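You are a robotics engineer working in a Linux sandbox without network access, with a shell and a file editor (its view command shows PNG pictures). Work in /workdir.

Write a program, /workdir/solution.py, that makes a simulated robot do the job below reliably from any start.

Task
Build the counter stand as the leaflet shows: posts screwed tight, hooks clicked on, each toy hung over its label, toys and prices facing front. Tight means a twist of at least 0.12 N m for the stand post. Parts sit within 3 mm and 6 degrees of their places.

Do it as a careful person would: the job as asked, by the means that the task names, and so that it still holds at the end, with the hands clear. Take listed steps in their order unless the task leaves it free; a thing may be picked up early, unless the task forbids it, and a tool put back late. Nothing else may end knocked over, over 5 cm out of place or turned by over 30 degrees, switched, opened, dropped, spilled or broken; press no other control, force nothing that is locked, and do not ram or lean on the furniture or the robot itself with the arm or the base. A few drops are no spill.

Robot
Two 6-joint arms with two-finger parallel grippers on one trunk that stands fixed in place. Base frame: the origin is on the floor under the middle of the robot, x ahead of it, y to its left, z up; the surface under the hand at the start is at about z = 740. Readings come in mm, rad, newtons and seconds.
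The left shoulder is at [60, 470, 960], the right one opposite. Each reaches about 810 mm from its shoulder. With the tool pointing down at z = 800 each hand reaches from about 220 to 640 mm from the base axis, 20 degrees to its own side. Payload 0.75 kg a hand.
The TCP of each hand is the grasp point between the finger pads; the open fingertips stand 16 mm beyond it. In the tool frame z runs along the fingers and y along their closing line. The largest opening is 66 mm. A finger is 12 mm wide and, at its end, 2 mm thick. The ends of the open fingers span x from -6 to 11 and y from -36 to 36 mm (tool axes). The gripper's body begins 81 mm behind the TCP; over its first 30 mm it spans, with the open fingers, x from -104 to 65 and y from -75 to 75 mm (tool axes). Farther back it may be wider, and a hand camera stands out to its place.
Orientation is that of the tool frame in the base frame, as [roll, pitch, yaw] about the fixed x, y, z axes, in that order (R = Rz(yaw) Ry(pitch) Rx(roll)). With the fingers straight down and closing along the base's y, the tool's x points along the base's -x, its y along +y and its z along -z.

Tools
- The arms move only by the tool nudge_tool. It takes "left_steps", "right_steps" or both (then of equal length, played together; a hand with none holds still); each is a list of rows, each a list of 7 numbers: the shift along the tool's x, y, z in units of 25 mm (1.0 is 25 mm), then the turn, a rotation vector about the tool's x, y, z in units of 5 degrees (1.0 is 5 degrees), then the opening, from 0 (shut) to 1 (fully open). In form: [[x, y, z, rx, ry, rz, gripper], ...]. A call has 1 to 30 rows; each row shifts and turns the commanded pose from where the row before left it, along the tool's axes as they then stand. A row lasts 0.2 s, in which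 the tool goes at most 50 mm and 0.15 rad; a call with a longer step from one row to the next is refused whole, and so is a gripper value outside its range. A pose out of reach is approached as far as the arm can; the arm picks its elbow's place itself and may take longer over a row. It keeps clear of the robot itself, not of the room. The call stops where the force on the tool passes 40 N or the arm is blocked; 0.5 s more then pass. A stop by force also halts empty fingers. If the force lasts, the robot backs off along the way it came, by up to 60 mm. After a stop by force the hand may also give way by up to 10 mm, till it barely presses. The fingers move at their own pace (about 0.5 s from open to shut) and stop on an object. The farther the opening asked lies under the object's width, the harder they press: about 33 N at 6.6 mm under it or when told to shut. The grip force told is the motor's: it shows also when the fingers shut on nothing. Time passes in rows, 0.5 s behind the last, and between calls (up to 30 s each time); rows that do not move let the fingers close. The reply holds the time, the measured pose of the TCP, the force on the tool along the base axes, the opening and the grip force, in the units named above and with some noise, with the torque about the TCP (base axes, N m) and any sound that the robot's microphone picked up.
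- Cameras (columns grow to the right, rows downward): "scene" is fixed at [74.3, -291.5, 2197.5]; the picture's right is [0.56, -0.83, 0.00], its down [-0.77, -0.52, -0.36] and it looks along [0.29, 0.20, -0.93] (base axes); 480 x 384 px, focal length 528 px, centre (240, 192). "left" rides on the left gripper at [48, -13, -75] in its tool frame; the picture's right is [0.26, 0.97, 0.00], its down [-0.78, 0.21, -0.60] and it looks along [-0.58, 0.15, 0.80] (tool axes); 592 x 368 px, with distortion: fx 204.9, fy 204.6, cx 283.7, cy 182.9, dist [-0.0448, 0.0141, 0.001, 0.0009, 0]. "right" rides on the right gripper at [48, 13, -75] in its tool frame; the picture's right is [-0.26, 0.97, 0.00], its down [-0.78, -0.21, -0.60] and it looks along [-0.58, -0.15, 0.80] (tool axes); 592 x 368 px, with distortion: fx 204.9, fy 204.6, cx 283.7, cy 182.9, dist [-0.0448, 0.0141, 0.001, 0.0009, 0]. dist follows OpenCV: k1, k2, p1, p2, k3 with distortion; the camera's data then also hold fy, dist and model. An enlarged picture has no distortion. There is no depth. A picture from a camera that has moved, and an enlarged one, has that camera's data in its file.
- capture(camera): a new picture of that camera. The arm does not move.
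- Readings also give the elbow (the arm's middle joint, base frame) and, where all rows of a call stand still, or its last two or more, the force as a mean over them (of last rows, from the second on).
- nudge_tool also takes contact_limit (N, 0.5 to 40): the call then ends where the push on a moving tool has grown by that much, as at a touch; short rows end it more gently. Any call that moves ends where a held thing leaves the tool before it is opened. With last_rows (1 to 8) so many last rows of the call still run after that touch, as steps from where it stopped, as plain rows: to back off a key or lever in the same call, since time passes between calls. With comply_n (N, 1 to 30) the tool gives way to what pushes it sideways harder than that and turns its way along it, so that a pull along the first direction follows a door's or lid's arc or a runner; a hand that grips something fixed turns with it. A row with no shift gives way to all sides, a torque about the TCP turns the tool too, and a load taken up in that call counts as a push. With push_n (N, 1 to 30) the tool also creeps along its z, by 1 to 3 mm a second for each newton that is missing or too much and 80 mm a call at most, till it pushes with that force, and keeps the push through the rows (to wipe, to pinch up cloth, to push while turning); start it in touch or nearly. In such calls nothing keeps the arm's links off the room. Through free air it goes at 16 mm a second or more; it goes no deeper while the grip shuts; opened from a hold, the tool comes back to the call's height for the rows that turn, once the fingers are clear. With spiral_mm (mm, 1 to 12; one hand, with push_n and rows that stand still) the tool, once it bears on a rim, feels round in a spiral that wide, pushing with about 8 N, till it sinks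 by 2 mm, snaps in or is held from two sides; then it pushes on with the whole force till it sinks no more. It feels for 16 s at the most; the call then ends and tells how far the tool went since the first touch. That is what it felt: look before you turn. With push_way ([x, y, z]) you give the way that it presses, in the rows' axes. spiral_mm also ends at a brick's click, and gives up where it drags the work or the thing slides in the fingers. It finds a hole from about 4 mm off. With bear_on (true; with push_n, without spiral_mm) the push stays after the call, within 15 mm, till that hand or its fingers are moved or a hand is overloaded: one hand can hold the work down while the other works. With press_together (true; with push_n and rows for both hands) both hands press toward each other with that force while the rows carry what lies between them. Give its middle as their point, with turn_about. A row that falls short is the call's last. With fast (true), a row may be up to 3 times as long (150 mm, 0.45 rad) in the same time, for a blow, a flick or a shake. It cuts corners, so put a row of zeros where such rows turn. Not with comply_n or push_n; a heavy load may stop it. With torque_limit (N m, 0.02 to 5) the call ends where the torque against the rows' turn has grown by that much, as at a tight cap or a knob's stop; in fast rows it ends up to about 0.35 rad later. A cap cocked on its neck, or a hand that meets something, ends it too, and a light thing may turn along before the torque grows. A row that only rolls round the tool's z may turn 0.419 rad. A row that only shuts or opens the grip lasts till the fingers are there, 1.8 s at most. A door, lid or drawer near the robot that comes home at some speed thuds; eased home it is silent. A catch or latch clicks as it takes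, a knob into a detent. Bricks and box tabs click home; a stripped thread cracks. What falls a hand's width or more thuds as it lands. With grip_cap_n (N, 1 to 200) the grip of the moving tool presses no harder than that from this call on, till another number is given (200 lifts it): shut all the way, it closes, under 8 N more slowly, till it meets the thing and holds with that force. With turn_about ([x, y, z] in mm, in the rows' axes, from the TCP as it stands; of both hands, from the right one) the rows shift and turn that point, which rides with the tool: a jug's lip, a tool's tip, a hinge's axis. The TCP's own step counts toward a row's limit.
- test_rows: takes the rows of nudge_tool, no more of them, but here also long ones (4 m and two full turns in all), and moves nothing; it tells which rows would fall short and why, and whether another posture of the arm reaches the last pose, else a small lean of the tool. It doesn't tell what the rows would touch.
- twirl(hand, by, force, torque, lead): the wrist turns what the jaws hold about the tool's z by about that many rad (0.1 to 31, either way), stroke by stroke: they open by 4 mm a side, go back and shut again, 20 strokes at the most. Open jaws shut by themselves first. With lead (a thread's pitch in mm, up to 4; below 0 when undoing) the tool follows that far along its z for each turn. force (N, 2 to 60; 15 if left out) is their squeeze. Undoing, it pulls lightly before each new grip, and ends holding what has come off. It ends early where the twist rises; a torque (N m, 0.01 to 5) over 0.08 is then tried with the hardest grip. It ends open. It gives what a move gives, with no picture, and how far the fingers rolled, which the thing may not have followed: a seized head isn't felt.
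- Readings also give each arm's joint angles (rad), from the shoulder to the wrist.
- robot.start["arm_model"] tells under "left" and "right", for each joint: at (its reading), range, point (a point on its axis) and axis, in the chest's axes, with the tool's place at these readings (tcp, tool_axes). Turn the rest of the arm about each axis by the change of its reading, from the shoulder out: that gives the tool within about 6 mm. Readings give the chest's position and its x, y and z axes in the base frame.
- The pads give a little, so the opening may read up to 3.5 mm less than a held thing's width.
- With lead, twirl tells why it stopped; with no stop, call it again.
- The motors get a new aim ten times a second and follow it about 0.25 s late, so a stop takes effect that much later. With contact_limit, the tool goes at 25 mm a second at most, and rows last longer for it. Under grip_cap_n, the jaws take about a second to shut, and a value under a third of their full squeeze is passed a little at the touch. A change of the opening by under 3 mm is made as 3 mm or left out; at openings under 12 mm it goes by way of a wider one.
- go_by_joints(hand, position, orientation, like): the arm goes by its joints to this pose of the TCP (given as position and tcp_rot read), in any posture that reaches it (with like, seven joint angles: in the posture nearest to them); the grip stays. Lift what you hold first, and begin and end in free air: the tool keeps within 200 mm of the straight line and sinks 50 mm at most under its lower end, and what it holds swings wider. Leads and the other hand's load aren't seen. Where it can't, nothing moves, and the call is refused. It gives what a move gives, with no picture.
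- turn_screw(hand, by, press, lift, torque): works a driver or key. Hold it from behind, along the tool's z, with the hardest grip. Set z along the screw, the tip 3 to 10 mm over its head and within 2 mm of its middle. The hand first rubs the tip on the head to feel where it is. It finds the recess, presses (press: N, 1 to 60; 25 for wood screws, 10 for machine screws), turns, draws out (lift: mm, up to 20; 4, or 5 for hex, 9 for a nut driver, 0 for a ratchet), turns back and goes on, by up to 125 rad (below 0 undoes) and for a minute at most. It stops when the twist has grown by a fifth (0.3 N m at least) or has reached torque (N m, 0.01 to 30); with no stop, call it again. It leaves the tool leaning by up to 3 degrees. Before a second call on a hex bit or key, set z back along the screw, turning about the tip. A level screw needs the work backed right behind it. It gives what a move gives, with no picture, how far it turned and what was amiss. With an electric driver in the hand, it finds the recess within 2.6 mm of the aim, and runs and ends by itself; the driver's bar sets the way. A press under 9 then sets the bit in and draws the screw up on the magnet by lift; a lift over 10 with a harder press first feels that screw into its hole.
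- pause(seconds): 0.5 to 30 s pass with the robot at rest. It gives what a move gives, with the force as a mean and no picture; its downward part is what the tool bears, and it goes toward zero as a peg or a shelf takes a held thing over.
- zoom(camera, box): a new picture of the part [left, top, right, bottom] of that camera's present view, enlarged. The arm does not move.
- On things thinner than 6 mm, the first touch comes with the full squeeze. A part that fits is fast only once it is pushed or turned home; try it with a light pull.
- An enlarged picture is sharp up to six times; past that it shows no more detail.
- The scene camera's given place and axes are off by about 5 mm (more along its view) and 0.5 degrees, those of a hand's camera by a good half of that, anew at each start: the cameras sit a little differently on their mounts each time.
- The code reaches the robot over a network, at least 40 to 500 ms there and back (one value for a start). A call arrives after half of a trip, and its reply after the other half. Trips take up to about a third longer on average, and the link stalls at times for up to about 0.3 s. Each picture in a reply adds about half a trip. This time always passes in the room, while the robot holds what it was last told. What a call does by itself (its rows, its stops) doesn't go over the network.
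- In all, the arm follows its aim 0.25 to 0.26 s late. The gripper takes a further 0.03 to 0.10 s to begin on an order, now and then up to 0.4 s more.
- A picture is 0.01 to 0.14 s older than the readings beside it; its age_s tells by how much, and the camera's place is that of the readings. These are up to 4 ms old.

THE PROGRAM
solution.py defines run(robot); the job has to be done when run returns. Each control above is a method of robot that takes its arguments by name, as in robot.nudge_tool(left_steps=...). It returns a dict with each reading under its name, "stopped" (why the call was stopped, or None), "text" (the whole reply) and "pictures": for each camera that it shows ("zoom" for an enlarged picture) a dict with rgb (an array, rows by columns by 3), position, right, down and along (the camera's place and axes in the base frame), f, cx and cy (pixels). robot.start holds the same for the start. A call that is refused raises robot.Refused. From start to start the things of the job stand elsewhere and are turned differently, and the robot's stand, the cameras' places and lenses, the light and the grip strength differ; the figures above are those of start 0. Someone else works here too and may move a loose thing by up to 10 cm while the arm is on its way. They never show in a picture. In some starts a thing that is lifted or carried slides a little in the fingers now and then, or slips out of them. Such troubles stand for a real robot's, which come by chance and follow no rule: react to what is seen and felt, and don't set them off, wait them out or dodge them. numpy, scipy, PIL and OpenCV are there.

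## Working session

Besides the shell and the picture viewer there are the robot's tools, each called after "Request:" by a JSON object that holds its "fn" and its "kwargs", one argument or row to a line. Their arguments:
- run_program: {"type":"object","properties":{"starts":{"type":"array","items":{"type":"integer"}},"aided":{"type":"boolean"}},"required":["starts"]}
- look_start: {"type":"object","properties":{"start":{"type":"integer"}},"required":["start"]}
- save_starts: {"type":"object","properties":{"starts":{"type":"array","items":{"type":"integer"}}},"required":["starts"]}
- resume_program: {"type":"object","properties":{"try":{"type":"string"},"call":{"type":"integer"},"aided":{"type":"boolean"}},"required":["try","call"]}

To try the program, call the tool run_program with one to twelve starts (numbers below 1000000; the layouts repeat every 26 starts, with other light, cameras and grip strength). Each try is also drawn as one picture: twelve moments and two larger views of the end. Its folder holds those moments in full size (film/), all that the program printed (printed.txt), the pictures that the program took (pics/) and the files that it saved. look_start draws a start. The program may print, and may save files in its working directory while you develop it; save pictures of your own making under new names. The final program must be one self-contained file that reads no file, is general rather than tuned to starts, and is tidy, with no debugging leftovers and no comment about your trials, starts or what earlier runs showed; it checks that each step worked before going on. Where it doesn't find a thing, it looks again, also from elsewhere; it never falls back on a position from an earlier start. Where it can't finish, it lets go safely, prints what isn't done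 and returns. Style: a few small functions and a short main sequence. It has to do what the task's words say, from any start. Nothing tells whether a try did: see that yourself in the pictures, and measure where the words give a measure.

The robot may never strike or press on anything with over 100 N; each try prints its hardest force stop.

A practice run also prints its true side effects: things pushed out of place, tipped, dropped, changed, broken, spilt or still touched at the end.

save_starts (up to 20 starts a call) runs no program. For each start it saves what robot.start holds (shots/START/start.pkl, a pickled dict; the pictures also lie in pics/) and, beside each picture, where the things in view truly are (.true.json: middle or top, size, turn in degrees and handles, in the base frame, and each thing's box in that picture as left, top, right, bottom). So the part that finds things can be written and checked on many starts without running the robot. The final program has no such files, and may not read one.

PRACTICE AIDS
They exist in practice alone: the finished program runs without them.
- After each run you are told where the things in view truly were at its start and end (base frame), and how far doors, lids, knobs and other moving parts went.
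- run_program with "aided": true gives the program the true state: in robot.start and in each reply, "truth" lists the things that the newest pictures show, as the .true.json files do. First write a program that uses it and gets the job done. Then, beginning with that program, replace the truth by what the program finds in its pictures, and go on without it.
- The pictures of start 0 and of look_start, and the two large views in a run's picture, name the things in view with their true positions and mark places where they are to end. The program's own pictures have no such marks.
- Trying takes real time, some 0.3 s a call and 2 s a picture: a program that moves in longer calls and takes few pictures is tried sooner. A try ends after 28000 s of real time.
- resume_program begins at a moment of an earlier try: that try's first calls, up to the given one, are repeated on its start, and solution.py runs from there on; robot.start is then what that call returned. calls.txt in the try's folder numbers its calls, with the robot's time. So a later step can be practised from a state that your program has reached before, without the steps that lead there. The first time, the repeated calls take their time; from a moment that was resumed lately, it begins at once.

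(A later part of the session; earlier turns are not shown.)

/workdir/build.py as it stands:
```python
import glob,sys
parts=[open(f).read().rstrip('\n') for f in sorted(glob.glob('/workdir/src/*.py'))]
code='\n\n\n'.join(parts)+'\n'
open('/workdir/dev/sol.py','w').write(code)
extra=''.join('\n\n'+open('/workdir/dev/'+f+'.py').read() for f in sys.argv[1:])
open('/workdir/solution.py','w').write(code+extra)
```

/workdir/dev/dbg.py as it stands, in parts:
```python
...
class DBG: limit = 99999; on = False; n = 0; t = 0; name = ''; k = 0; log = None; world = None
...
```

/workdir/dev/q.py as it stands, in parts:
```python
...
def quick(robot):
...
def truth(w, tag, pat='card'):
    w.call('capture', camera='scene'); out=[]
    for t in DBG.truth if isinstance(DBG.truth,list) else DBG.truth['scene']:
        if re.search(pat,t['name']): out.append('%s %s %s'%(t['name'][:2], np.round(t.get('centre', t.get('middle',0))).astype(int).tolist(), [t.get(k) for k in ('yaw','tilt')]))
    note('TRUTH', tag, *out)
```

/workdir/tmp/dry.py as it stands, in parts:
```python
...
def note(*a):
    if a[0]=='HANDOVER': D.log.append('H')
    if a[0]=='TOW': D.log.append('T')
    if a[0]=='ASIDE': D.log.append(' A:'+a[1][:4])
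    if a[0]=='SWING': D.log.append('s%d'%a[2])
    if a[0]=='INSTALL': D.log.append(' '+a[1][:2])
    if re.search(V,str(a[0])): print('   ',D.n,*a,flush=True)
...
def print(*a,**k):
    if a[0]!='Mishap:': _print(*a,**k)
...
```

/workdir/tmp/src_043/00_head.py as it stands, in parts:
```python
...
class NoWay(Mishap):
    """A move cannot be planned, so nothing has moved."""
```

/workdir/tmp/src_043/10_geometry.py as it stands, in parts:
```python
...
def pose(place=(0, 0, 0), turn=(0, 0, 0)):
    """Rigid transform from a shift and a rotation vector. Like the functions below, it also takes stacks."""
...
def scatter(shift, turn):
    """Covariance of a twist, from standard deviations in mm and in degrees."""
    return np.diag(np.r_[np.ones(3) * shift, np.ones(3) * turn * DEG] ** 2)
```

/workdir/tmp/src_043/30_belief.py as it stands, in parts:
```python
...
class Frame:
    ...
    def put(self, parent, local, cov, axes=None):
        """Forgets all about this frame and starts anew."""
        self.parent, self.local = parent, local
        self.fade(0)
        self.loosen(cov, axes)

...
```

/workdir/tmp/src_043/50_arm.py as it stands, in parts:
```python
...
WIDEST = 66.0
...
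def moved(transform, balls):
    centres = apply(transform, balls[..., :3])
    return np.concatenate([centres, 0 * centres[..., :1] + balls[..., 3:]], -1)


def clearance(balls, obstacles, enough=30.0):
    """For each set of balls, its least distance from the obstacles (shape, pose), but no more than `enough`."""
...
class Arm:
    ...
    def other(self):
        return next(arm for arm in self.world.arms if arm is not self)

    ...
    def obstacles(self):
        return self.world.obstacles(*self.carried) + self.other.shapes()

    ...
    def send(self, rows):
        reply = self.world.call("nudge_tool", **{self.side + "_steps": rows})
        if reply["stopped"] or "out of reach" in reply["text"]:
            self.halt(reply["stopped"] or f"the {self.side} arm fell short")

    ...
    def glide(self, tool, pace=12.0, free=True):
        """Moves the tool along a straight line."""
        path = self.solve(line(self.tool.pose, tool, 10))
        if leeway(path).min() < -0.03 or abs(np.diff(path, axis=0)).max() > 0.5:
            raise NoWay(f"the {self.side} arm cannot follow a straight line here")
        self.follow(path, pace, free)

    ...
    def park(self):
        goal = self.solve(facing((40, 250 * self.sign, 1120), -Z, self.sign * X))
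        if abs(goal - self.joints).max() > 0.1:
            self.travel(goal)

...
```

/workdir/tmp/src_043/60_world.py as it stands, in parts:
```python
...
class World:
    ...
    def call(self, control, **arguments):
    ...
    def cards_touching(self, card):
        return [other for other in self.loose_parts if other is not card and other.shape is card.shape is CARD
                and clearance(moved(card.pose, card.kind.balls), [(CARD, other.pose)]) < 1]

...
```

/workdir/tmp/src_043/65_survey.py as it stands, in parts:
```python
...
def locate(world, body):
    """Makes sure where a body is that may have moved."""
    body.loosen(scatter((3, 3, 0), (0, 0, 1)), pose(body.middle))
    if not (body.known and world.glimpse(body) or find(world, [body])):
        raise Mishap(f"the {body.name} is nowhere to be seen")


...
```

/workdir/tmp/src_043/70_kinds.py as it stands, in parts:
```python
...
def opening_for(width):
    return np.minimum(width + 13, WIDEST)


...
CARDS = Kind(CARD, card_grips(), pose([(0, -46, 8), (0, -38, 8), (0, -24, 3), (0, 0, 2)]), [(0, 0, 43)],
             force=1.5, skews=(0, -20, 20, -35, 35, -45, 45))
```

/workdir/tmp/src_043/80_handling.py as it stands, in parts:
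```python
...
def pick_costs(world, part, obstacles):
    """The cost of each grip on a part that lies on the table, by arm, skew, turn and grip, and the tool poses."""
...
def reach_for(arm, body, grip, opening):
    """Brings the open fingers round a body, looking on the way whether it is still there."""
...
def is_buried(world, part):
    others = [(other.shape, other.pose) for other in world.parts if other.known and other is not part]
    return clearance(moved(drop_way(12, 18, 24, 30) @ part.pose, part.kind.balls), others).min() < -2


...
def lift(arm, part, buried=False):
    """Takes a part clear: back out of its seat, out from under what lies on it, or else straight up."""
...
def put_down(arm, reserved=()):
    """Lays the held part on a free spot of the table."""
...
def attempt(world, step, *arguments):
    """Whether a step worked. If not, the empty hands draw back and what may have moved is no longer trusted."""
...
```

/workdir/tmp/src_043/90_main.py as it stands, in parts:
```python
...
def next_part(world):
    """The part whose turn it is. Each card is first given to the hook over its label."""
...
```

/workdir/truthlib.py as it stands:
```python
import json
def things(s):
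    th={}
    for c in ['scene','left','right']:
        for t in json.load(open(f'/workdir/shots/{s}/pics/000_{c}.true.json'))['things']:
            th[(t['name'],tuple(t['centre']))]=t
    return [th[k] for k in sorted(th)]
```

```bash
cd /workdir && python -c "
from truthlib import things
print([t for t in things(19) if 'card' in t['name']][0])"
cat > dev/kt.py <<'EOF'
def capped(arm, opening, cap, rows=1):
    arm.opening=opening; t=DBG.t
    r=arm.world.call('nudge_tool', grip_cap_n=cap, **{arm.side+'_steps':[[0.]*6+[opening/WIDEST]]*rows})
    note('CAPPED', cap, arm.width, arm.squeeze, r['stopped'], round(DBG.t-t,1))
def tpick(world, part, later):
    kind, (costs, tools) = part.kind, pick_costs(world, part, world.obstacles())
    costs += np.broadcast_to(later, (2, len(kind.widths)))[:, None, None]
    side, skew, turn, grip = np.unravel_index(costs.argmin(), costs.shape)
    note('PICK', 'ybgp'[part.looks[0].argmax()], side, skew, turn, grip, costs.min().round(1), np.isfinite(costs).sum(), kind.grips[0, grip, :3, 3], kind.grips[0, grip, :3, 2])
    if costs.min()==np.inf: raise NoWay('none')
    arm, angle, width = world.arms[side], kind.skews[skew], kind.widths[grip]
    arm.other.park()
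    reach_for(arm, part, inv(part.pose) @ tools[skew, turn, grip], opening_for(width + 16 * abs(angle)))
    buried = bool(world.cards_touching(part)) or is_buried(world, part)
    truth(world,'reached')
    capped(arm, 0, (200, 3, 1)[VARIANT])
    truth(world,'shut')
    if VARIANT:
        arm.glide(arm.tool.pose @ pose(50 * abs(angle) * np.sign(arm.tool.pose[2, 1]) * Y), 6, free=False)
        truth(world,'tipped')
    part.put(arm.tool, inv(kind.grips[turn, grip]), scatter((2.5, 1, 2.5), (3, 4, 3)), arm.tool.pose); arm.held=part
    lift(arm, part, buried)
    truth(world,'lifted')
    capped(arm, 0, 200)
    truth(world,'firm')
    put_down(arm)
def run(robot):
    w=quick(robot); next_part(w); DBG.limit=330
    cards=sorted((p for p in w.parts if p.kind is CARDS and p.known), key=lambda p: w.bodies.index(p.host))
    special=[c for c in cards if clearance(moved(c.pose, CARDS.balls), w.things(c))<4]
    try:
        truth(w,'start')
        for c in special:
            attempt(w, lambda w: (locate(w,c), tpick(w,c,0)))
        a=w.arms[0]; a.park(); capped(a,0,200); capped(a,30,200); capped(a,0,3); capped(a,0,200)
    except Enough: pass
EOF
python build.py dbg x q kt
```

```text
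{'name': 'blue toy card', 'centre': [481.0, 499.0, 751.0], 'size': [72.0, 22.0, 112.0], 'yaw': -47.0, 'tilt': 90, 'foot_top_z': [740.0, 762.0]}
```

Request:
{"fn": "run_program", "kwargs": {
  "starts": [2619,2645,2671,2609,2635,2661,2638,2664,2647,2673,2651,2648],
  "aided": true
}}

```text
start 2619: the program ran to its end; ended at 268 s after 131 calls; force stops 0; side effects: none; picture: runs/044_start2619/film.png
truly, at the start (base frame, mm): stand base middle [531.0, 7.0, 752.0], turned 87.0 degrees; hook bar middle [394.0, -27.0, 765.0], turned 89.0 degrees; yellow toy card middle [465.0, 281.0, 751.0], turned -106.0 degrees; blue toy card middle [480.0, 499.0, 751.0], turned -47.0 degrees; green toy card middle [259.0, 384.0, 754.0], turned -76.0 degrees; pink toy card middle [277.0, 470.0, 754.0], turned -160.0 degrees; price ticket holder middle [320.0, -31.0, 753.0], turned -109.0 degrees; price ticket holder middle [385.0, -298.0, 753.0], turned -45.0 degrees; price ticket holder middle [316.0, -424.0, 753.0], turned -3.0 degrees; price ticket holder middle [314.0, -182.0, 753.0], turned 132.0 degrees; header sign middle [260.0, 41.0, 770.0], turned -88.0 degrees; stand post middle [609.0, 359.0, 864.0], turned -107.0 degrees; stand post middle [587.0, 286.0, 864.0], turned -107.0 degrees; display hook middle [573.0, -234.0, 766.0], turned 103.0 degrees; display hook middle [525.0, -305.0, 782.0], turned -96.0 degrees; display hook middle [520.0, -351.0, 782.0], turned -96.0 degrees
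truly, at the end (base frame, mm): stand base middle [531.0, 7.0, 752.0], turned 87.0 degrees; hook bar middle [394.0, -27.0, 765.0], turned 89.0 degrees; yellow toy card middle [465.0, 281.0, 751.0], turned -106.0 degrees; blue toy card middle [480.0, 499.0, 751.0], turned -47.0 degrees; green toy card middle [691.0, 504.0, 751.0], turned 180.0 degrees; pink toy card middle [242.0, 500.0, 751.0], turned -178.0 degrees; price ticket holder middle [320.0, -31.0, 753.0], turned -109.0 degrees; price ticket holder middle [385.0, -298.0, 753.0], turned -45.0 degrees; price ticket holder middle [316.0, -424.0, 753.0], turned -3.0 degrees; price ticket holder middle [314.0, -182.0, 753.0], turned 132.0 degrees; header sign middle [260.0, 41.0, 770.0], turned -88.0 degrees; stand post middle [609.0, 359.0, 864.0], turned -107.0 degrees; stand post middle [587.0, 286.0, 864.0], turned -107.0 degrees; display hook middle [573.0, -234.0, 766.0], turned 103.0 degrees; display hook middle [525.0, -305.0, 782.0], turned -96.0 degrees; display hook middle [520.0, -351.0, 782.0], turned -96.0 degrees

start 2645: the program ran to its end; ended at 255 s after 131 calls; force stops 0; side effects: none; picture: runs/044_start2645/film.png
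truly, at the start (base frame, mm): stand base middle [531.0, 7.0, 752.0], turned 87.0 degrees; hook bar middle [394.0, -28.0, 765.0], turned 89.0 degrees; yellow toy card middle [465.0, 281.0, 751.0], turned -106.0 degrees; blue toy card middle [481.0, 499.0, 751.0], turned -47.0 degrees; green toy card middle [259.0, 384.0, 754.0], turned -76.0 degrees; pink toy card middle [278.0, 470.0, 754.0], turned -160.0 degrees; price ticket holder middle [320.0, -31.0, 753.0], turned -109.0 degrees; price ticket holder middle [385.0, -298.0, 753.0], turned -46.0 degrees; price ticket holder middle [316.0, -424.0, 753.0], turned -3.0 degrees; price ticket holder middle [314.0, -182.0, 753.0], turned 132.0 degrees; header sign middle [260.0, 41.0, 770.0], turned -88.0 degrees; stand post middle [609.0, 359.0, 864.0], turned -107.0 degrees; stand post middle [587.0, 286.0, 864.0], turned -107.0 degrees; display hook middle [573.0, -234.0, 766.0], turned 103.0 degrees; display hook middle [525.0, -305.0, 782.0], turned -96.0 degrees; display hook middle [520.0, -351.0, 782.0], turned -96.0 degrees
truly, at the end (base frame, mm): stand base middle [531.0, 7.0, 752.0], turned 87.0 degrees; hook bar middle [394.0, -28.0, 765.0], turned 89.0 degrees; yellow toy card middle [465.0, 281.0, 751.0], turned -106.0 degrees; blue toy card middle [481.0, 499.0, 751.0], turned -47.0 degrees; green toy card middle [620.0, 548.0, 751.0], turned 159.0 degrees; pink toy card middle [665.0, 537.0, 769.0], turned -111.0 degrees; price ticket holder middle [320.0, -31.0, 753.0], turned -109.0 degrees; price ticket holder middle [385.0, -298.0, 753.0], turned -46.0 degrees; price ticket holder middle [316.0, -424.0, 753.0], turned -3.0 degrees; price ticket holder middle [314.0, -182.0, 753.0], turned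 132.0 degrees; header sign middle [260.0, 41.0, 770.0], turned -88.0 degrees; stand post middle [609.0, 359.0, 864.0], turned -107.0 degrees; stand post middle [587.0, 286.0, 864.0], turned -107.0 degrees; display hook middle [573.0, -234.0, 766.0], turned 103.0 degrees; display hook middle [525.0, -305.0, 782.0], turned -96.0 degrees; display hook middle [520.0, -351.0, 782.0], turned -96.0 degrees

start 2671: the program ran to its end; ended at 277 s after 133 calls; force stops 0; side effects: none; picture: runs/044_start2671/film.png
truly, at the start (base frame, mm): stand base middle [531.0, 7.0, 752.0], turned 87.0 degrees; hook bar middle [394.0, -28.0, 765.0], turned 89.0 degrees; yellow toy card middle [465.0, 281.0, 751.0], turned -106.0 degrees; blue toy card middle [481.0, 499.0, 751.0], turned -47.0 degrees; green toy card middle [259.0, 384.0, 754.0], turned -76.0 degrees; pink toy card middle [278.0, 470.0, 754.0], turned -160.0 degrees; price ticket holder middle [320.0, -31.0, 753.0], turned -109.0 degrees; price ticket holder middle [385.0, -298.0, 753.0], turned -46.0 degrees; price ticket holder middle [316.0, -424.0, 753.0], turned -3.0 degrees; price ticket holder middle [314.0, -182.0, 753.0], turned 132.0 degrees; header sign middle [260.0, 41.0, 770.0], turned -88.0 degrees; stand post middle [609.0, 359.0, 864.0], turned -107.0 degrees; stand post middle [587.0, 286.0, 864.0], turned -107.0 degrees; display hook middle [573.0, -234.0, 766.0], turned 103.0 degrees; display hook middle [525.0, -305.0, 782.0], turned -96.0 degrees; display hook middle [520.0, -351.0, 782.0], turned -96.0 degrees
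truly, at the end (base frame, mm): stand base middle [531.0, 7.0, 752.0], turned 87.0 degrees; hook bar middle [394.0, -28.0, 765.0], turned 89.0 degrees; yellow toy card middle [465.0, 281.0, 751.0], turned -106.0 degrees; blue toy card middle [481.0, 499.0, 751.0], turned -47.0 degrees; green toy card middle [637.0, 507.0, 751.0], turned 156.0 degrees; pink toy card middle [268.0, 479.0, 751.0], turned -173.0 degrees; price ticket holder middle [320.0, -31.0, 753.0], turned -109.0 degrees; price ticket holder middle [385.0, -298.0, 753.0], turned -46.0 degrees; price ticket holder middle [316.0, -424.0, 753.0], turned -3.0 degrees; price ticket holder middle [314.0, -182.0, 753.0], turned 132.0 degrees; header sign middle [260.0, 41.0, 770.0], turned -88.0 degrees; stand post middle [609.0, 359.0, 864.0], turned -107.0 degrees; stand post middle [587.0, 286.0, 864.0], turned -107.0 degrees; display hook middle [573.0, -234.0, 766.0], turned 103.0 degrees; display hook middle [525.0, -305.0, 782.0], turned -96.0 degrees; display hook middle [520.0, -351.0, 782.0], turned -96.0 degrees

start 2609: the program ran to its end; ended at 258 s after 133 calls; force stops 0; side effects: none; picture: runs/044_start2609/film.png
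truly, at the start (base frame, mm): stand base middle [522.0, 50.0, 752.0], turned -89.0 degrees; hook bar middle [410.0, 50.0, 765.0], turned -90.0 degrees; yellow toy card middle [355.0, 254.0, 754.0], turned -63.0 degrees; blue toy card middle [582.0, 369.0, 751.0], turned 117.0 degrees; green toy card middle [279.0, 280.0, 758.0], turned 103.0 degrees; pink toy card middle [369.0, 559.0, 751.0], turned -16.0 degrees; price ticket holder middle [652.0, -329.0, 753.0], turned 177.0 degrees; price ticket holder middle [308.0, -421.0, 753.0], turned -13.0 degrees; price ticket holder middle [475.0, -440.0, 753.0], turned 22.0 degrees; price ticket holder middle [383.0, -329.0, 753.0], turned -68.0 degrees; header sign middle [325.0, -44.0, 770.0], turned -97.0 degrees; stand post middle [697.0, 342.0, 864.0], turned -67.0 degrees; stand post middle [727.0, 272.0, 864.0], turned -67.0 degrees; display hook middle [519.0, -207.0, 782.0], turned -77.0 degrees; display hook middle [530.0, -251.0, 782.0], turned -77.0 degrees; display hook middle [540.0, -296.0, 782.0], turned -77.0 degrees
truly, at the end (base frame, mm): stand base middle [522.0, 50.0, 752.0], turned -89.0 degrees; hook bar middle [411.0, 47.0, 765.0], turned -90.0 degrees; yellow toy card middle [555.0, 590.0, 751.0], turned 48.0 degrees; blue toy card middle [582.0, 369.0, 751.0], turned 117.0 degrees; green toy card middle [271.0, 293.0, 751.0], turned 55.0 degrees; pink toy card middle [369.0, 559.0, 751.0], turned -16.0 degrees; price ticket holder middle [652.0, -329.0, 753.0], turned 177.0 degrees; price ticket holder middle [308.0, -421.0, 753.0], turned -13.0 degrees; price ticket holder middle [475.0, -440.0, 753.0], turned 22.0 degrees; price ticket holder middle [383.0, -329.0, 753.0], turned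 -68.0 degrees; header sign middle [325.0, -44.0, 770.0], turned -97.0 degrees; stand post middle [697.0, 342.0, 864.0], turned -67.0 degrees; stand post middle [727.0, 272.0, 864.0], turned -67.0 degrees; display hook middle [519.0, -207.0, 782.0], turned -77.0 degrees; display hook middle [530.0, -251.0, 782.0], turned -77.0 degrees; display hook middle [540.0, -296.0, 782.0], turned -77.0 degrees

start 2635: the program ran to its end; ended at 236 s after 135 calls; force stops 0; side effects: ps toy3 on the floor; picture: runs/044_start2635/film.png
truly, at the start (base frame, mm): stand base middle [522.0, 50.0, 752.0], turned -89.0 degrees; hook bar middle [410.0, 50.0, 765.0], turned -90.0 degrees; yellow toy card middle [355.0, 254.0, 754.0], turned -63.0 degrees; blue toy card middle [582.0, 369.0, 751.0], turned 117.0 degrees; green toy card middle [279.0, 280.0, 758.0], turned 103.0 degrees; pink toy card middle [369.0, 559.0, 751.0], turned -16.0 degrees; price ticket holder middle [652.0, -329.0, 753.0], turned 177.0 degrees; price ticket holder middle [308.0, -421.0, 753.0], turned -13.0 degrees; price ticket holder middle [475.0, -440.0, 753.0], turned 22.0 degrees; price ticket holder middle [383.0, -329.0, 753.0], turned -68.0 degrees; header sign middle [325.0, -44.0, 770.0], turned -97.0 degrees; stand post middle [697.0, 342.0, 864.0], turned -67.0 degrees; stand post middle [727.0, 272.0, 864.0], turned -67.0 degrees; display hook middle [519.0, -207.0, 782.0], turned -77.0 degrees; display hook middle [530.0, -251.0, 782.0], turned -77.0 degrees; display hook middle [540.0, -296.0, 782.0], turned -77.0 degrees
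truly, at the end (base frame, mm): stand base middle [522.0, 50.0, 752.0], turned -89.0 degrees; hook bar middle [412.0, 43.0, 765.0], turned -91.0 degrees; yellow toy card middle [629.0, 584.0, 751.0], turned -32.0 degrees; blue toy card middle [582.0, 369.0, 751.0], turned 117.0 degrees; green toy card middle [214.0, 299.0, 11.0], turned 92.0 degrees; pink toy card middle [369.0, 559.0, 751.0], turned -16.0 degrees; price ticket holder middle [652.0, -329.0, 753.0], turned 177.0 degrees; price ticket holder middle [308.0, -421.0, 753.0], turned -13.0 degrees; price ticket holder middle [475.0, -440.0, 753.0], turned 22.0 degrees; price ticket holder middle [383.0, -329.0, 753.0], turned -68.0 degrees; header sign middle [325.0, -44.0, 770.0], turned -97.0 degrees; stand post middle [697.0, 342.0, 864.0], turned -67.0 degrees; stand post middle [727.0, 272.0, 864.0], turned -67.0 degrees; display hook middle [519.0, -207.0, 782.0], turned -77.0 degrees; display hook middle [530.0, -251.0, 782.0], turned -77.0 degrees; display hook middle [540.0, -296.0, 782.0], turned -77.0 degrees

start 2661: the program ran to its end; ended at 289 s after 134 calls; force stops 0; side effects: none; picture: runs/044_start2661/film.png
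truly, at the start (base frame, mm): stand base middle [522.0, 50.0, 752.0], turned -89.0 degrees; hook bar middle [410.0, 50.0, 765.0], turned -90.0 degrees; yellow toy card middle [355.0, 254.0, 754.0], turned -63.0 degrees; blue toy card middle [582.0, 369.0, 751.0], turned 117.0 degrees; green toy card middle [279.0, 280.0, 758.0], turned 103.0 degrees; pink toy card middle [369.0, 559.0, 751.0], turned -16.0 degrees; price ticket holder middle [652.0, -329.0, 753.0], turned 177.0 degrees; price ticket holder middle [308.0, -421.0, 753.0], turned -13.0 degrees; price ticket holder middle [475.0, -440.0, 753.0], turned 22.0 degrees; price ticket holder middle [383.0, -329.0, 753.0], turned -68.0 degrees; header sign middle [325.0, -44.0, 770.0], turned -97.0 degrees; stand post middle [697.0, 342.0, 864.0], turned -67.0 degrees; stand post middle [727.0, 272.0, 864.0], turned -67.0 degrees; display hook middle [519.0, -207.0, 782.0], turned -77.0 degrees; display hook middle [530.0, -251.0, 782.0], turned -77.0 degrees; display hook middle [540.0, -296.0, 782.0], turned -77.0 degrees
truly, at the end (base frame, mm): stand base middle [522.0, 50.0, 752.0], turned -89.0 degrees; hook bar middle [411.0, 44.0, 765.0], turned -90.0 degrees; yellow toy card middle [672.0, 563.0, 751.0], turned 96.0 degrees; blue toy card middle [582.0, 369.0, 751.0], turned 117.0 degrees; green toy card middle [272.0, 282.0, 751.0], turned 94.0 degrees; pink toy card middle [369.0, 559.0, 751.0], turned -16.0 degrees; price ticket holder middle [652.0, -329.0, 753.0], turned 177.0 degrees; price ticket holder middle [308.0, -421.0, 753.0], turned -13.0 degrees; price ticket holder middle [475.0, -440.0, 753.0], turned 22.0 degrees; price ticket holder middle [383.0, -329.0, 753.0], turned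 -68.0 degrees; header sign middle [325.0, -44.0, 770.0], turned -97.0 degrees; stand post middle [697.0, 342.0, 864.0], turned -67.0 degrees; stand post middle [727.0, 272.0, 864.0], turned -67.0 degrees; display hook middle [519.0, -207.0, 782.0], turned -77.0 degrees; display hook middle [530.0, -251.0, 782.0], turned -77.0 degrees; display hook middle [540.0, -296.0, 782.0], turned -77.0 degrees

start 2638: the program ran to its end; ended at 231 s after 130 calls; force stops 0; side effects: none; picture: runs/044_start2638/film.png
truly, at the start (base frame, mm): stand base middle [541.0, 55.0, 752.0], turned -19.0 degrees; hook bar middle [288.0, 44.0, 765.0], turned 95.0 degrees; yellow toy card middle [536.0, 269.0, 751.0], turned -9.0 degrees; blue toy card middle [431.0, 329.0, 751.0], turned 119.0 degrees; green toy card middle [242.0, 515.0, 754.0], turned -169.0 degrees; pink toy card middle [329.0, 441.0, 751.0], turned -85.0 degrees; price ticket holder middle [446.0, -157.0, 753.0], turned -70.0 degrees; price ticket holder middle [367.0, -119.0, 753.0], turned -35.0 degrees; price ticket holder middle [328.0, -224.0, 753.0], turned 105.0 degrees; price ticket holder middle [243.0, -215.0, 753.0], turned 82.0 degrees; header sign middle [218.0, 100.0, 770.0], turned -90.0 degrees; stand post middle [480.0, 447.0, 864.0], turned -82.0 degrees; stand post middle [491.0, 371.0, 864.0], turned -82.0 degrees; display hook middle [473.0, -230.0, 782.0], turned -88.0 degrees; display hook middle [475.0, -276.0, 782.0], turned -88.0 degrees; display hook middle [477.0, -322.0, 782.0], turned -88.0 degrees
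truly, at the end (base frame, mm): stand base middle [541.0, 55.0, 752.0], turned -19.0 degrees; hook bar middle [288.0, 44.0, 765.0], turned 95.0 degrees; yellow toy card middle [536.0, 269.0, 751.0], turned -9.0 degrees; blue toy card middle [457.0, 612.0, 751.0], turned 24.0 degrees; green toy card middle [543.0, 593.0, 752.0], turned -19.0 degrees; pink toy card middle [448.0, 594.0, 773.0], turned -19.0 degrees; price ticket holder middle [446.0, -157.0, 753.0], turned -70.0 degrees; price ticket holder middle [367.0, -119.0, 753.0], turned -35.0 degrees; price ticket holder middle [328.0, -224.0, 753.0], turned 105.0 degrees; price ticket holder middle [243.0, -215.0, 753.0], turned 82.0 degrees; header sign middle [218.0, 100.0, 770.0], turned -90.0 degrees; stand post middle [483.0, 450.0, 864.0], turned -80.0 degrees; stand post middle [496.0, 376.0, 864.0], turned -81.0 degrees; display hook middle [473.0, -230.0, 782.0], turned -88.0 degrees; display hook middle [475.0, -276.0, 782.0], turned -88.0 degrees; display hook middle [477.0, -322.0, 782.0], turned -88.0 degrees

start 2664: the program ran to its end; ended at 311 s after 140 calls; force stops 0; side effects: none; picture: runs/044_start2664/film.png
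truly, at the start (base frame, mm): stand base middle [541.0, 55.0, 752.0], turned -19.0 degrees; hook bar middle [288.0, 44.0, 765.0], turned 95.0 degrees; yellow toy card middle [536.0, 269.0, 751.0], turned -9.0 degrees; blue toy card middle [431.0, 329.0, 751.0], turned 119.0 degrees; green toy card middle [242.0, 515.0, 754.0], turned -169.0 degrees; pink toy card middle [329.0, 441.0, 751.0], turned -85.0 degrees; price ticket holder middle [446.0, -157.0, 753.0], turned -70.0 degrees; price ticket holder middle [366.0, -119.0, 753.0], turned -35.0 degrees; price ticket holder middle [328.0, -224.0, 753.0], turned 105.0 degrees; price ticket holder middle [243.0, -215.0, 753.0], turned 82.0 degrees; header sign middle [218.0, 100.0, 770.0], turned -90.0 degrees; stand post middle [480.0, 446.0, 864.0], turned -82.0 degrees; stand post middle [491.0, 371.0, 864.0], turned -82.0 degrees; display hook middle [473.0, -230.0, 782.0], turned -88.0 degrees; display hook middle [475.0, -276.0, 782.0], turned -88.0 degrees; display hook middle [477.0, -322.0, 782.0], turned -88.0 degrees
truly, at the end (base frame, mm): stand base middle [541.0, 55.0, 752.0], turned -19.0 degrees; hook bar middle [288.0, 44.0, 765.0], turned 95.0 degrees; yellow toy card middle [536.0, 269.0, 751.0], turned -9.0 degrees; blue toy card middle [622.0, 525.0, 751.0], turned 44.0 degrees; green toy card middle [408.0, 613.0, 751.0], turned -63.0 degrees; pink toy card middle [406.0, 534.0, 752.0], turned -47.0 degrees; price ticket holder middle [446.0, -157.0, 753.0], turned -70.0 degrees; price ticket holder middle [366.0, -119.0, 753.0], turned -35.0 degrees; price ticket holder middle [328.0, -224.0, 753.0], turned 105.0 degrees; price ticket holder middle [243.0, -215.0, 753.0], turned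 82.0 degrees; header sign middle [218.0, 100.0, 770.0], turned -90.0 degrees; stand post middle [482.0, 448.0, 864.0], turned -81.0 degrees; stand post middle [494.0, 373.0, 864.0], turned -82.0 degrees; display hook middle [473.0, -230.0, 782.0], turned -88.0 degrees; display hook middle [475.0, -276.0, 782.0], turned -88.0 degrees; display hook middle [477.0, -322.0, 782.0], turned -88.0 degrees

start 2647: the program ran to its end; ended at 253 s after 138 calls; force stops 0; side effects: none; picture: runs/044_start2647/film.png
truly, at the start (base frame, mm): stand base middle [525.0, -50.0, 752.0], turned -90.0 degrees; hook bar middle [410.0, -50.0, 765.0], turned -90.0 degrees; yellow toy card middle [685.0, 230.0, 751.0], turned -174.0 degrees; blue toy card middle [386.0, 428.0, 752.0], turned 34.0 degrees; green toy card middle [271.0, 207.0, 751.0], turned 92.0 degrees; pink toy card middle [458.0, 420.0, 751.0], turned 150.0 degrees; price ticket holder middle [329.0, -289.0, 753.0], turned -174.0 degrees; price ticket holder middle [392.0, -362.0, 753.0], turned -170.0 degrees; price ticket holder middle [455.0, -449.0, 753.0], turned 139.0 degrees; price ticket holder middle [630.0, -227.0, 753.0], turned 58.0 degrees; header sign middle [322.0, -50.0, 770.0], turned -90.0 degrees; stand post middle [585.0, 313.0, 864.0], turned -90.0 degrees; stand post middle [585.0, 237.0, 864.0], turned -90.0 degrees; display hook middle [556.0, -316.0, 782.0], turned -90.0 degrees; display hook middle [556.0, -362.0, 782.0], turned -90.0 degrees; display hook middle [556.0, -408.0, 782.0], turned -90.0 degrees
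truly, at the end (base frame, mm): stand base middle [525.0, -50.0, 752.0], turned -90.0 degrees; hook bar middle [410.0, -50.0, 765.0], turned -90.0 degrees; yellow toy card middle [685.0, 230.0, 751.0], turned -174.0 degrees; blue toy card middle [452.0, 482.0, 752.0], turned 4.0 degrees; green toy card middle [271.0, 207.0, 751.0], turned 92.0 degrees; pink toy card middle [423.0, 409.0, 754.0], turned 113.0 degrees; price ticket holder middle [329.0, -289.0, 753.0], turned -174.0 degrees; price ticket holder middle [392.0, -362.0, 753.0], turned -170.0 degrees; price ticket holder middle [455.0, -449.0, 753.0], turned 139.0 degrees; price ticket holder middle [630.0, -227.0, 753.0], turned 58.0 degrees; header sign middle [322.0, -50.0, 770.0], turned -90.0 degrees; stand post middle [585.0, 313.0, 864.0], turned -90.0 degrees; stand post middle [585.0, 237.0, 864.0], turned -90.0 degrees; display hook middle [556.0, -316.0, 782.0], turned -90.0 degrees; display hook middle [556.0, -362.0, 782.0], turned -90.0 degrees; display hook middle [556.0, -408.0, 782.0], turned -90.0 degrees

start 2673: the program ran to its end; ended at 221 s after 133 calls; force stops 0; side effects: none; picture: runs/044_start2673/film.png
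truly, at the start (base frame, mm): stand base middle [525.0, -50.0, 752.0], turned -90.0 degrees; hook bar middle [410.0, -50.0, 765.0], turned -90.0 degrees; yellow toy card middle [685.0, 230.0, 751.0], turned -174.0 degrees; blue toy card middle [386.0, 428.0, 752.0], turned 34.0 degrees; green toy card middle [271.0, 207.0, 751.0], turned 92.0 degrees; pink toy card middle [458.0, 420.0, 751.0], turned 150.0 degrees; price ticket holder middle [329.0, -289.0, 753.0], turned -174.0 degrees; price ticket holder middle [392.0, -362.0, 753.0], turned -170.0 degrees; price ticket holder middle [455.0, -449.0, 753.0], turned 139.0 degrees; price ticket holder middle [630.0, -227.0, 753.0], turned 58.0 degrees; header sign middle [322.0, -50.0, 770.0], turned -90.0 degrees; stand post middle [585.0, 313.0, 864.0], turned -90.0 degrees; stand post middle [585.0, 237.0, 864.0], turned -90.0 degrees; display hook middle [556.0, -316.0, 782.0], turned -90.0 degrees; display hook middle [556.0, -362.0, 782.0], turned -90.0 degrees; display hook middle [556.0, -408.0, 782.0], turned -90.0 degrees
truly, at the end (base frame, mm): stand base middle [525.0, -50.0, 752.0], turned -90.0 degrees; hook bar middle [410.0, -50.0, 765.0], turned -90.0 degrees; yellow toy card middle [685.0, 230.0, 751.0], turned -174.0 degrees; blue toy card middle [693.0, 450.0, 751.0], turned 92.0 degrees; green toy card middle [271.0, 207.0, 751.0], turned 92.0 degrees; pink toy card middle [439.0, 424.0, 751.0], turned 85.0 degrees; price ticket holder middle [329.0, -289.0, 753.0], turned -174.0 degrees; price ticket holder middle [392.0, -362.0, 753.0], turned -170.0 degrees; price ticket holder middle [455.0, -449.0, 753.0], turned 139.0 degrees; price ticket holder middle [630.0, -227.0, 753.0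], turned 58.0 degrees; header sign middle [322.0, -50.0, 770.0], turned -90.0 degrees; stand post middle [585.0, 313.0, 864.0], turned -90.0 degrees; stand post middle [585.0, 237.0, 864.0], turned -90.0 degrees; display hook middle [556.0, -316.0, 782.0], turned -90.0 degrees; display hook middle [556.0, -362.0, 782.0], turned -90.0 degrees; display hook middle [556.0, -408.0, 782.0], turned -90.0 degrees
Mishap: stopped in row 5 (left hand): the held thing left the tool; the commanded pose is now the measured one

start 2651: the program ran to its end; ended at 401 s after 182 calls; force stops 0; side effects: none; picture: runs/044_start2651/film.png
truly, at the start (base frame, mm): stand base middle [491.0, 70.0, 752.0], turned -88.0 degrees; hook bar middle [349.0, 101.0, 765.0], turned -90.0 degrees; yellow toy card middle [372.0, 595.0, 751.0], turned 137.0 degrees; blue toy card middle [474.0, 433.0, 751.0], turned -5.0 degrees; green toy card middle [446.0, 352.0, 751.0], turned 9.0 degrees; pink toy card middle [259.0, 435.0, 756.0], turned -165.0 degrees; price ticket holder middle [285.0, -331.0, 753.0], turned 135.0 degrees; price ticket holder middle [291.0, -177.0, 753.0], turned -86.0 degrees; price ticket holder middle [235.0, -210.0, 753.0], turned 131.0 degrees; price ticket holder middle [355.0, -197.0, 753.0], turned -29.0 degrees; header sign middle [263.0, 80.0, 770.0], turned -81.0 degrees; stand post middle [604.0, 391.0, 864.0], turned -107.0 degrees; stand post middle [583.0, 318.0, 864.0], turned -107.0 degrees; display hook middle [506.0, -166.0, 782.0], turned -90.0 degrees; display hook middle [506.0, -212.0, 782.0], turned -90.0 degrees; display hook middle [506.0, -258.0, 782.0], turned -90.0 degrees
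truly, at the end (base frame, mm): stand base middle [491.0, 70.0, 752.0], turned -88.0 degrees; hook bar middle [349.0, 101.0, 765.0], turned -90.0 degrees; yellow toy card middle [381.0, 606.0, 751.0], turned 107.0 degrees; blue toy card middle [581.0, 534.0, 751.0], turned -135.0 degrees; green toy card middle [536.0, 607.0, 751.0], turned -121.0 degrees; pink toy card middle [537.0, 583.0, 774.0], turned 35.0 degrees; price ticket holder middle [285.0, -331.0, 753.0], turned 135.0 degrees; price ticket holder middle [291.0, -177.0, 753.0], turned -86.0 degrees; price ticket holder middle [235.0, -210.0, 753.0], turned 131.0 degrees; price ticket holder middle [355.0, -197.0, 753.0], turned -29.0 degrees; header sign middle [263.0, 80.0, 770.0], turned -81.0 degrees; stand post middle [604.0, 391.0, 864.0], turned -107.0 degrees; stand post middle [583.0, 318.0, 864.0], turned -107.0 degrees; display hook middle [506.0, -166.0, 782.0], turned -90.0 degrees; display hook middle [506.0, -212.0, 782.0], turned -90.0 degrees; display hook middle [506.0, -258.0, 782.0], turned -90.0 degrees

start 2648: the program ran to its end; ended at 298 s after 142 calls; force stops 0; side effects: none; picture: runs/044_start2648/film.png
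truly, at the start (base frame, mm): stand base middle [676.0, 176.0, 752.0], turned 175.0 degrees; hook bar middle [436.0, 47.0, 765.0], turned -86.0 degrees; yellow toy card middle [446.0, 579.0, 751.0], turned -69.0 degrees; blue toy card middle [393.0, 43.0, 752.0], turned 56.0 degrees; green toy card middle [486.0, 432.0, 770.0], turned -95.0 degrees; pink toy card middle [535.0, 439.0, 751.0], turned 175.0 degrees; price ticket holder middle [582.0, -442.0, 753.0], turned -176.0 degrees; price ticket holder middle [367.0, -66.0, 753.0], turned 74.0 degrees; price ticket holder middle [413.0, -236.0, 753.0], turned 118.0 degrees; price ticket holder middle [570.0, -125.0, 753.0], turned 128.0 degrees; header sign middle [298.0, 166.0, 770.0], turned -93.0 degrees; stand post middle [623.0, 428.0, 864.0], turned -75.0 degrees; stand post middle [642.0, 354.0, 864.0], turned -75.0 degrees; display hook middle [567.0, -196.0, 782.0], turned -110.0 degrees; display hook middle [551.0, -239.0, 782.0], turned -110.0 degrees; display hook middle [535.0, -282.0, 782.0], turned -110.0 degrees
truly, at the end (base frame, mm): stand base middle [676.0, 176.0, 752.0], turned 175.0 degrees; hook bar middle [437.0, 46.0, 765.0], turned -86.0 degrees; yellow toy card middle [443.0, 585.0, 751.0], turned -71.0 degrees; blue toy card middle [649.0, 596.0, 751.0], turned 152.0 degrees; green toy card middle [620.0, 591.0, 773.0], turned -137.0 degrees; pink toy card middle [521.0, 336.0, 751.0], turned -114.0 degrees; price ticket holder middle [582.0, -442.0, 753.0], turned -176.0 degrees; price ticket holder middle [367.0, -66.0, 753.0], turned 74.0 degrees; price ticket holder middle [413.0, -236.0, 753.0], turned 118.0 degrees; price ticket holder middle [570.0, -125.0, 753.0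], turned 128.0 degrees; header sign middle [298.0, 166.0, 770.0], turned -93.0 degrees; stand post middle [642.0, 354.0, 864.0], turned -75.0 degrees; display hook middle [567.0, -196.0, 782.0], turned -110.0 degrees; display hook middle [551.0, -239.0, 782.0], turned -110.0 degrees; display hook middle [535.0, -282.0, 782.0], turned -110.0 degrees; display hook middle [519.0, -326.0, 782.0], turned -110.0 degrees
Mishap: stopped in row 5 (left hand): the held thing left the tool; the commanded pose is now the measured one
```

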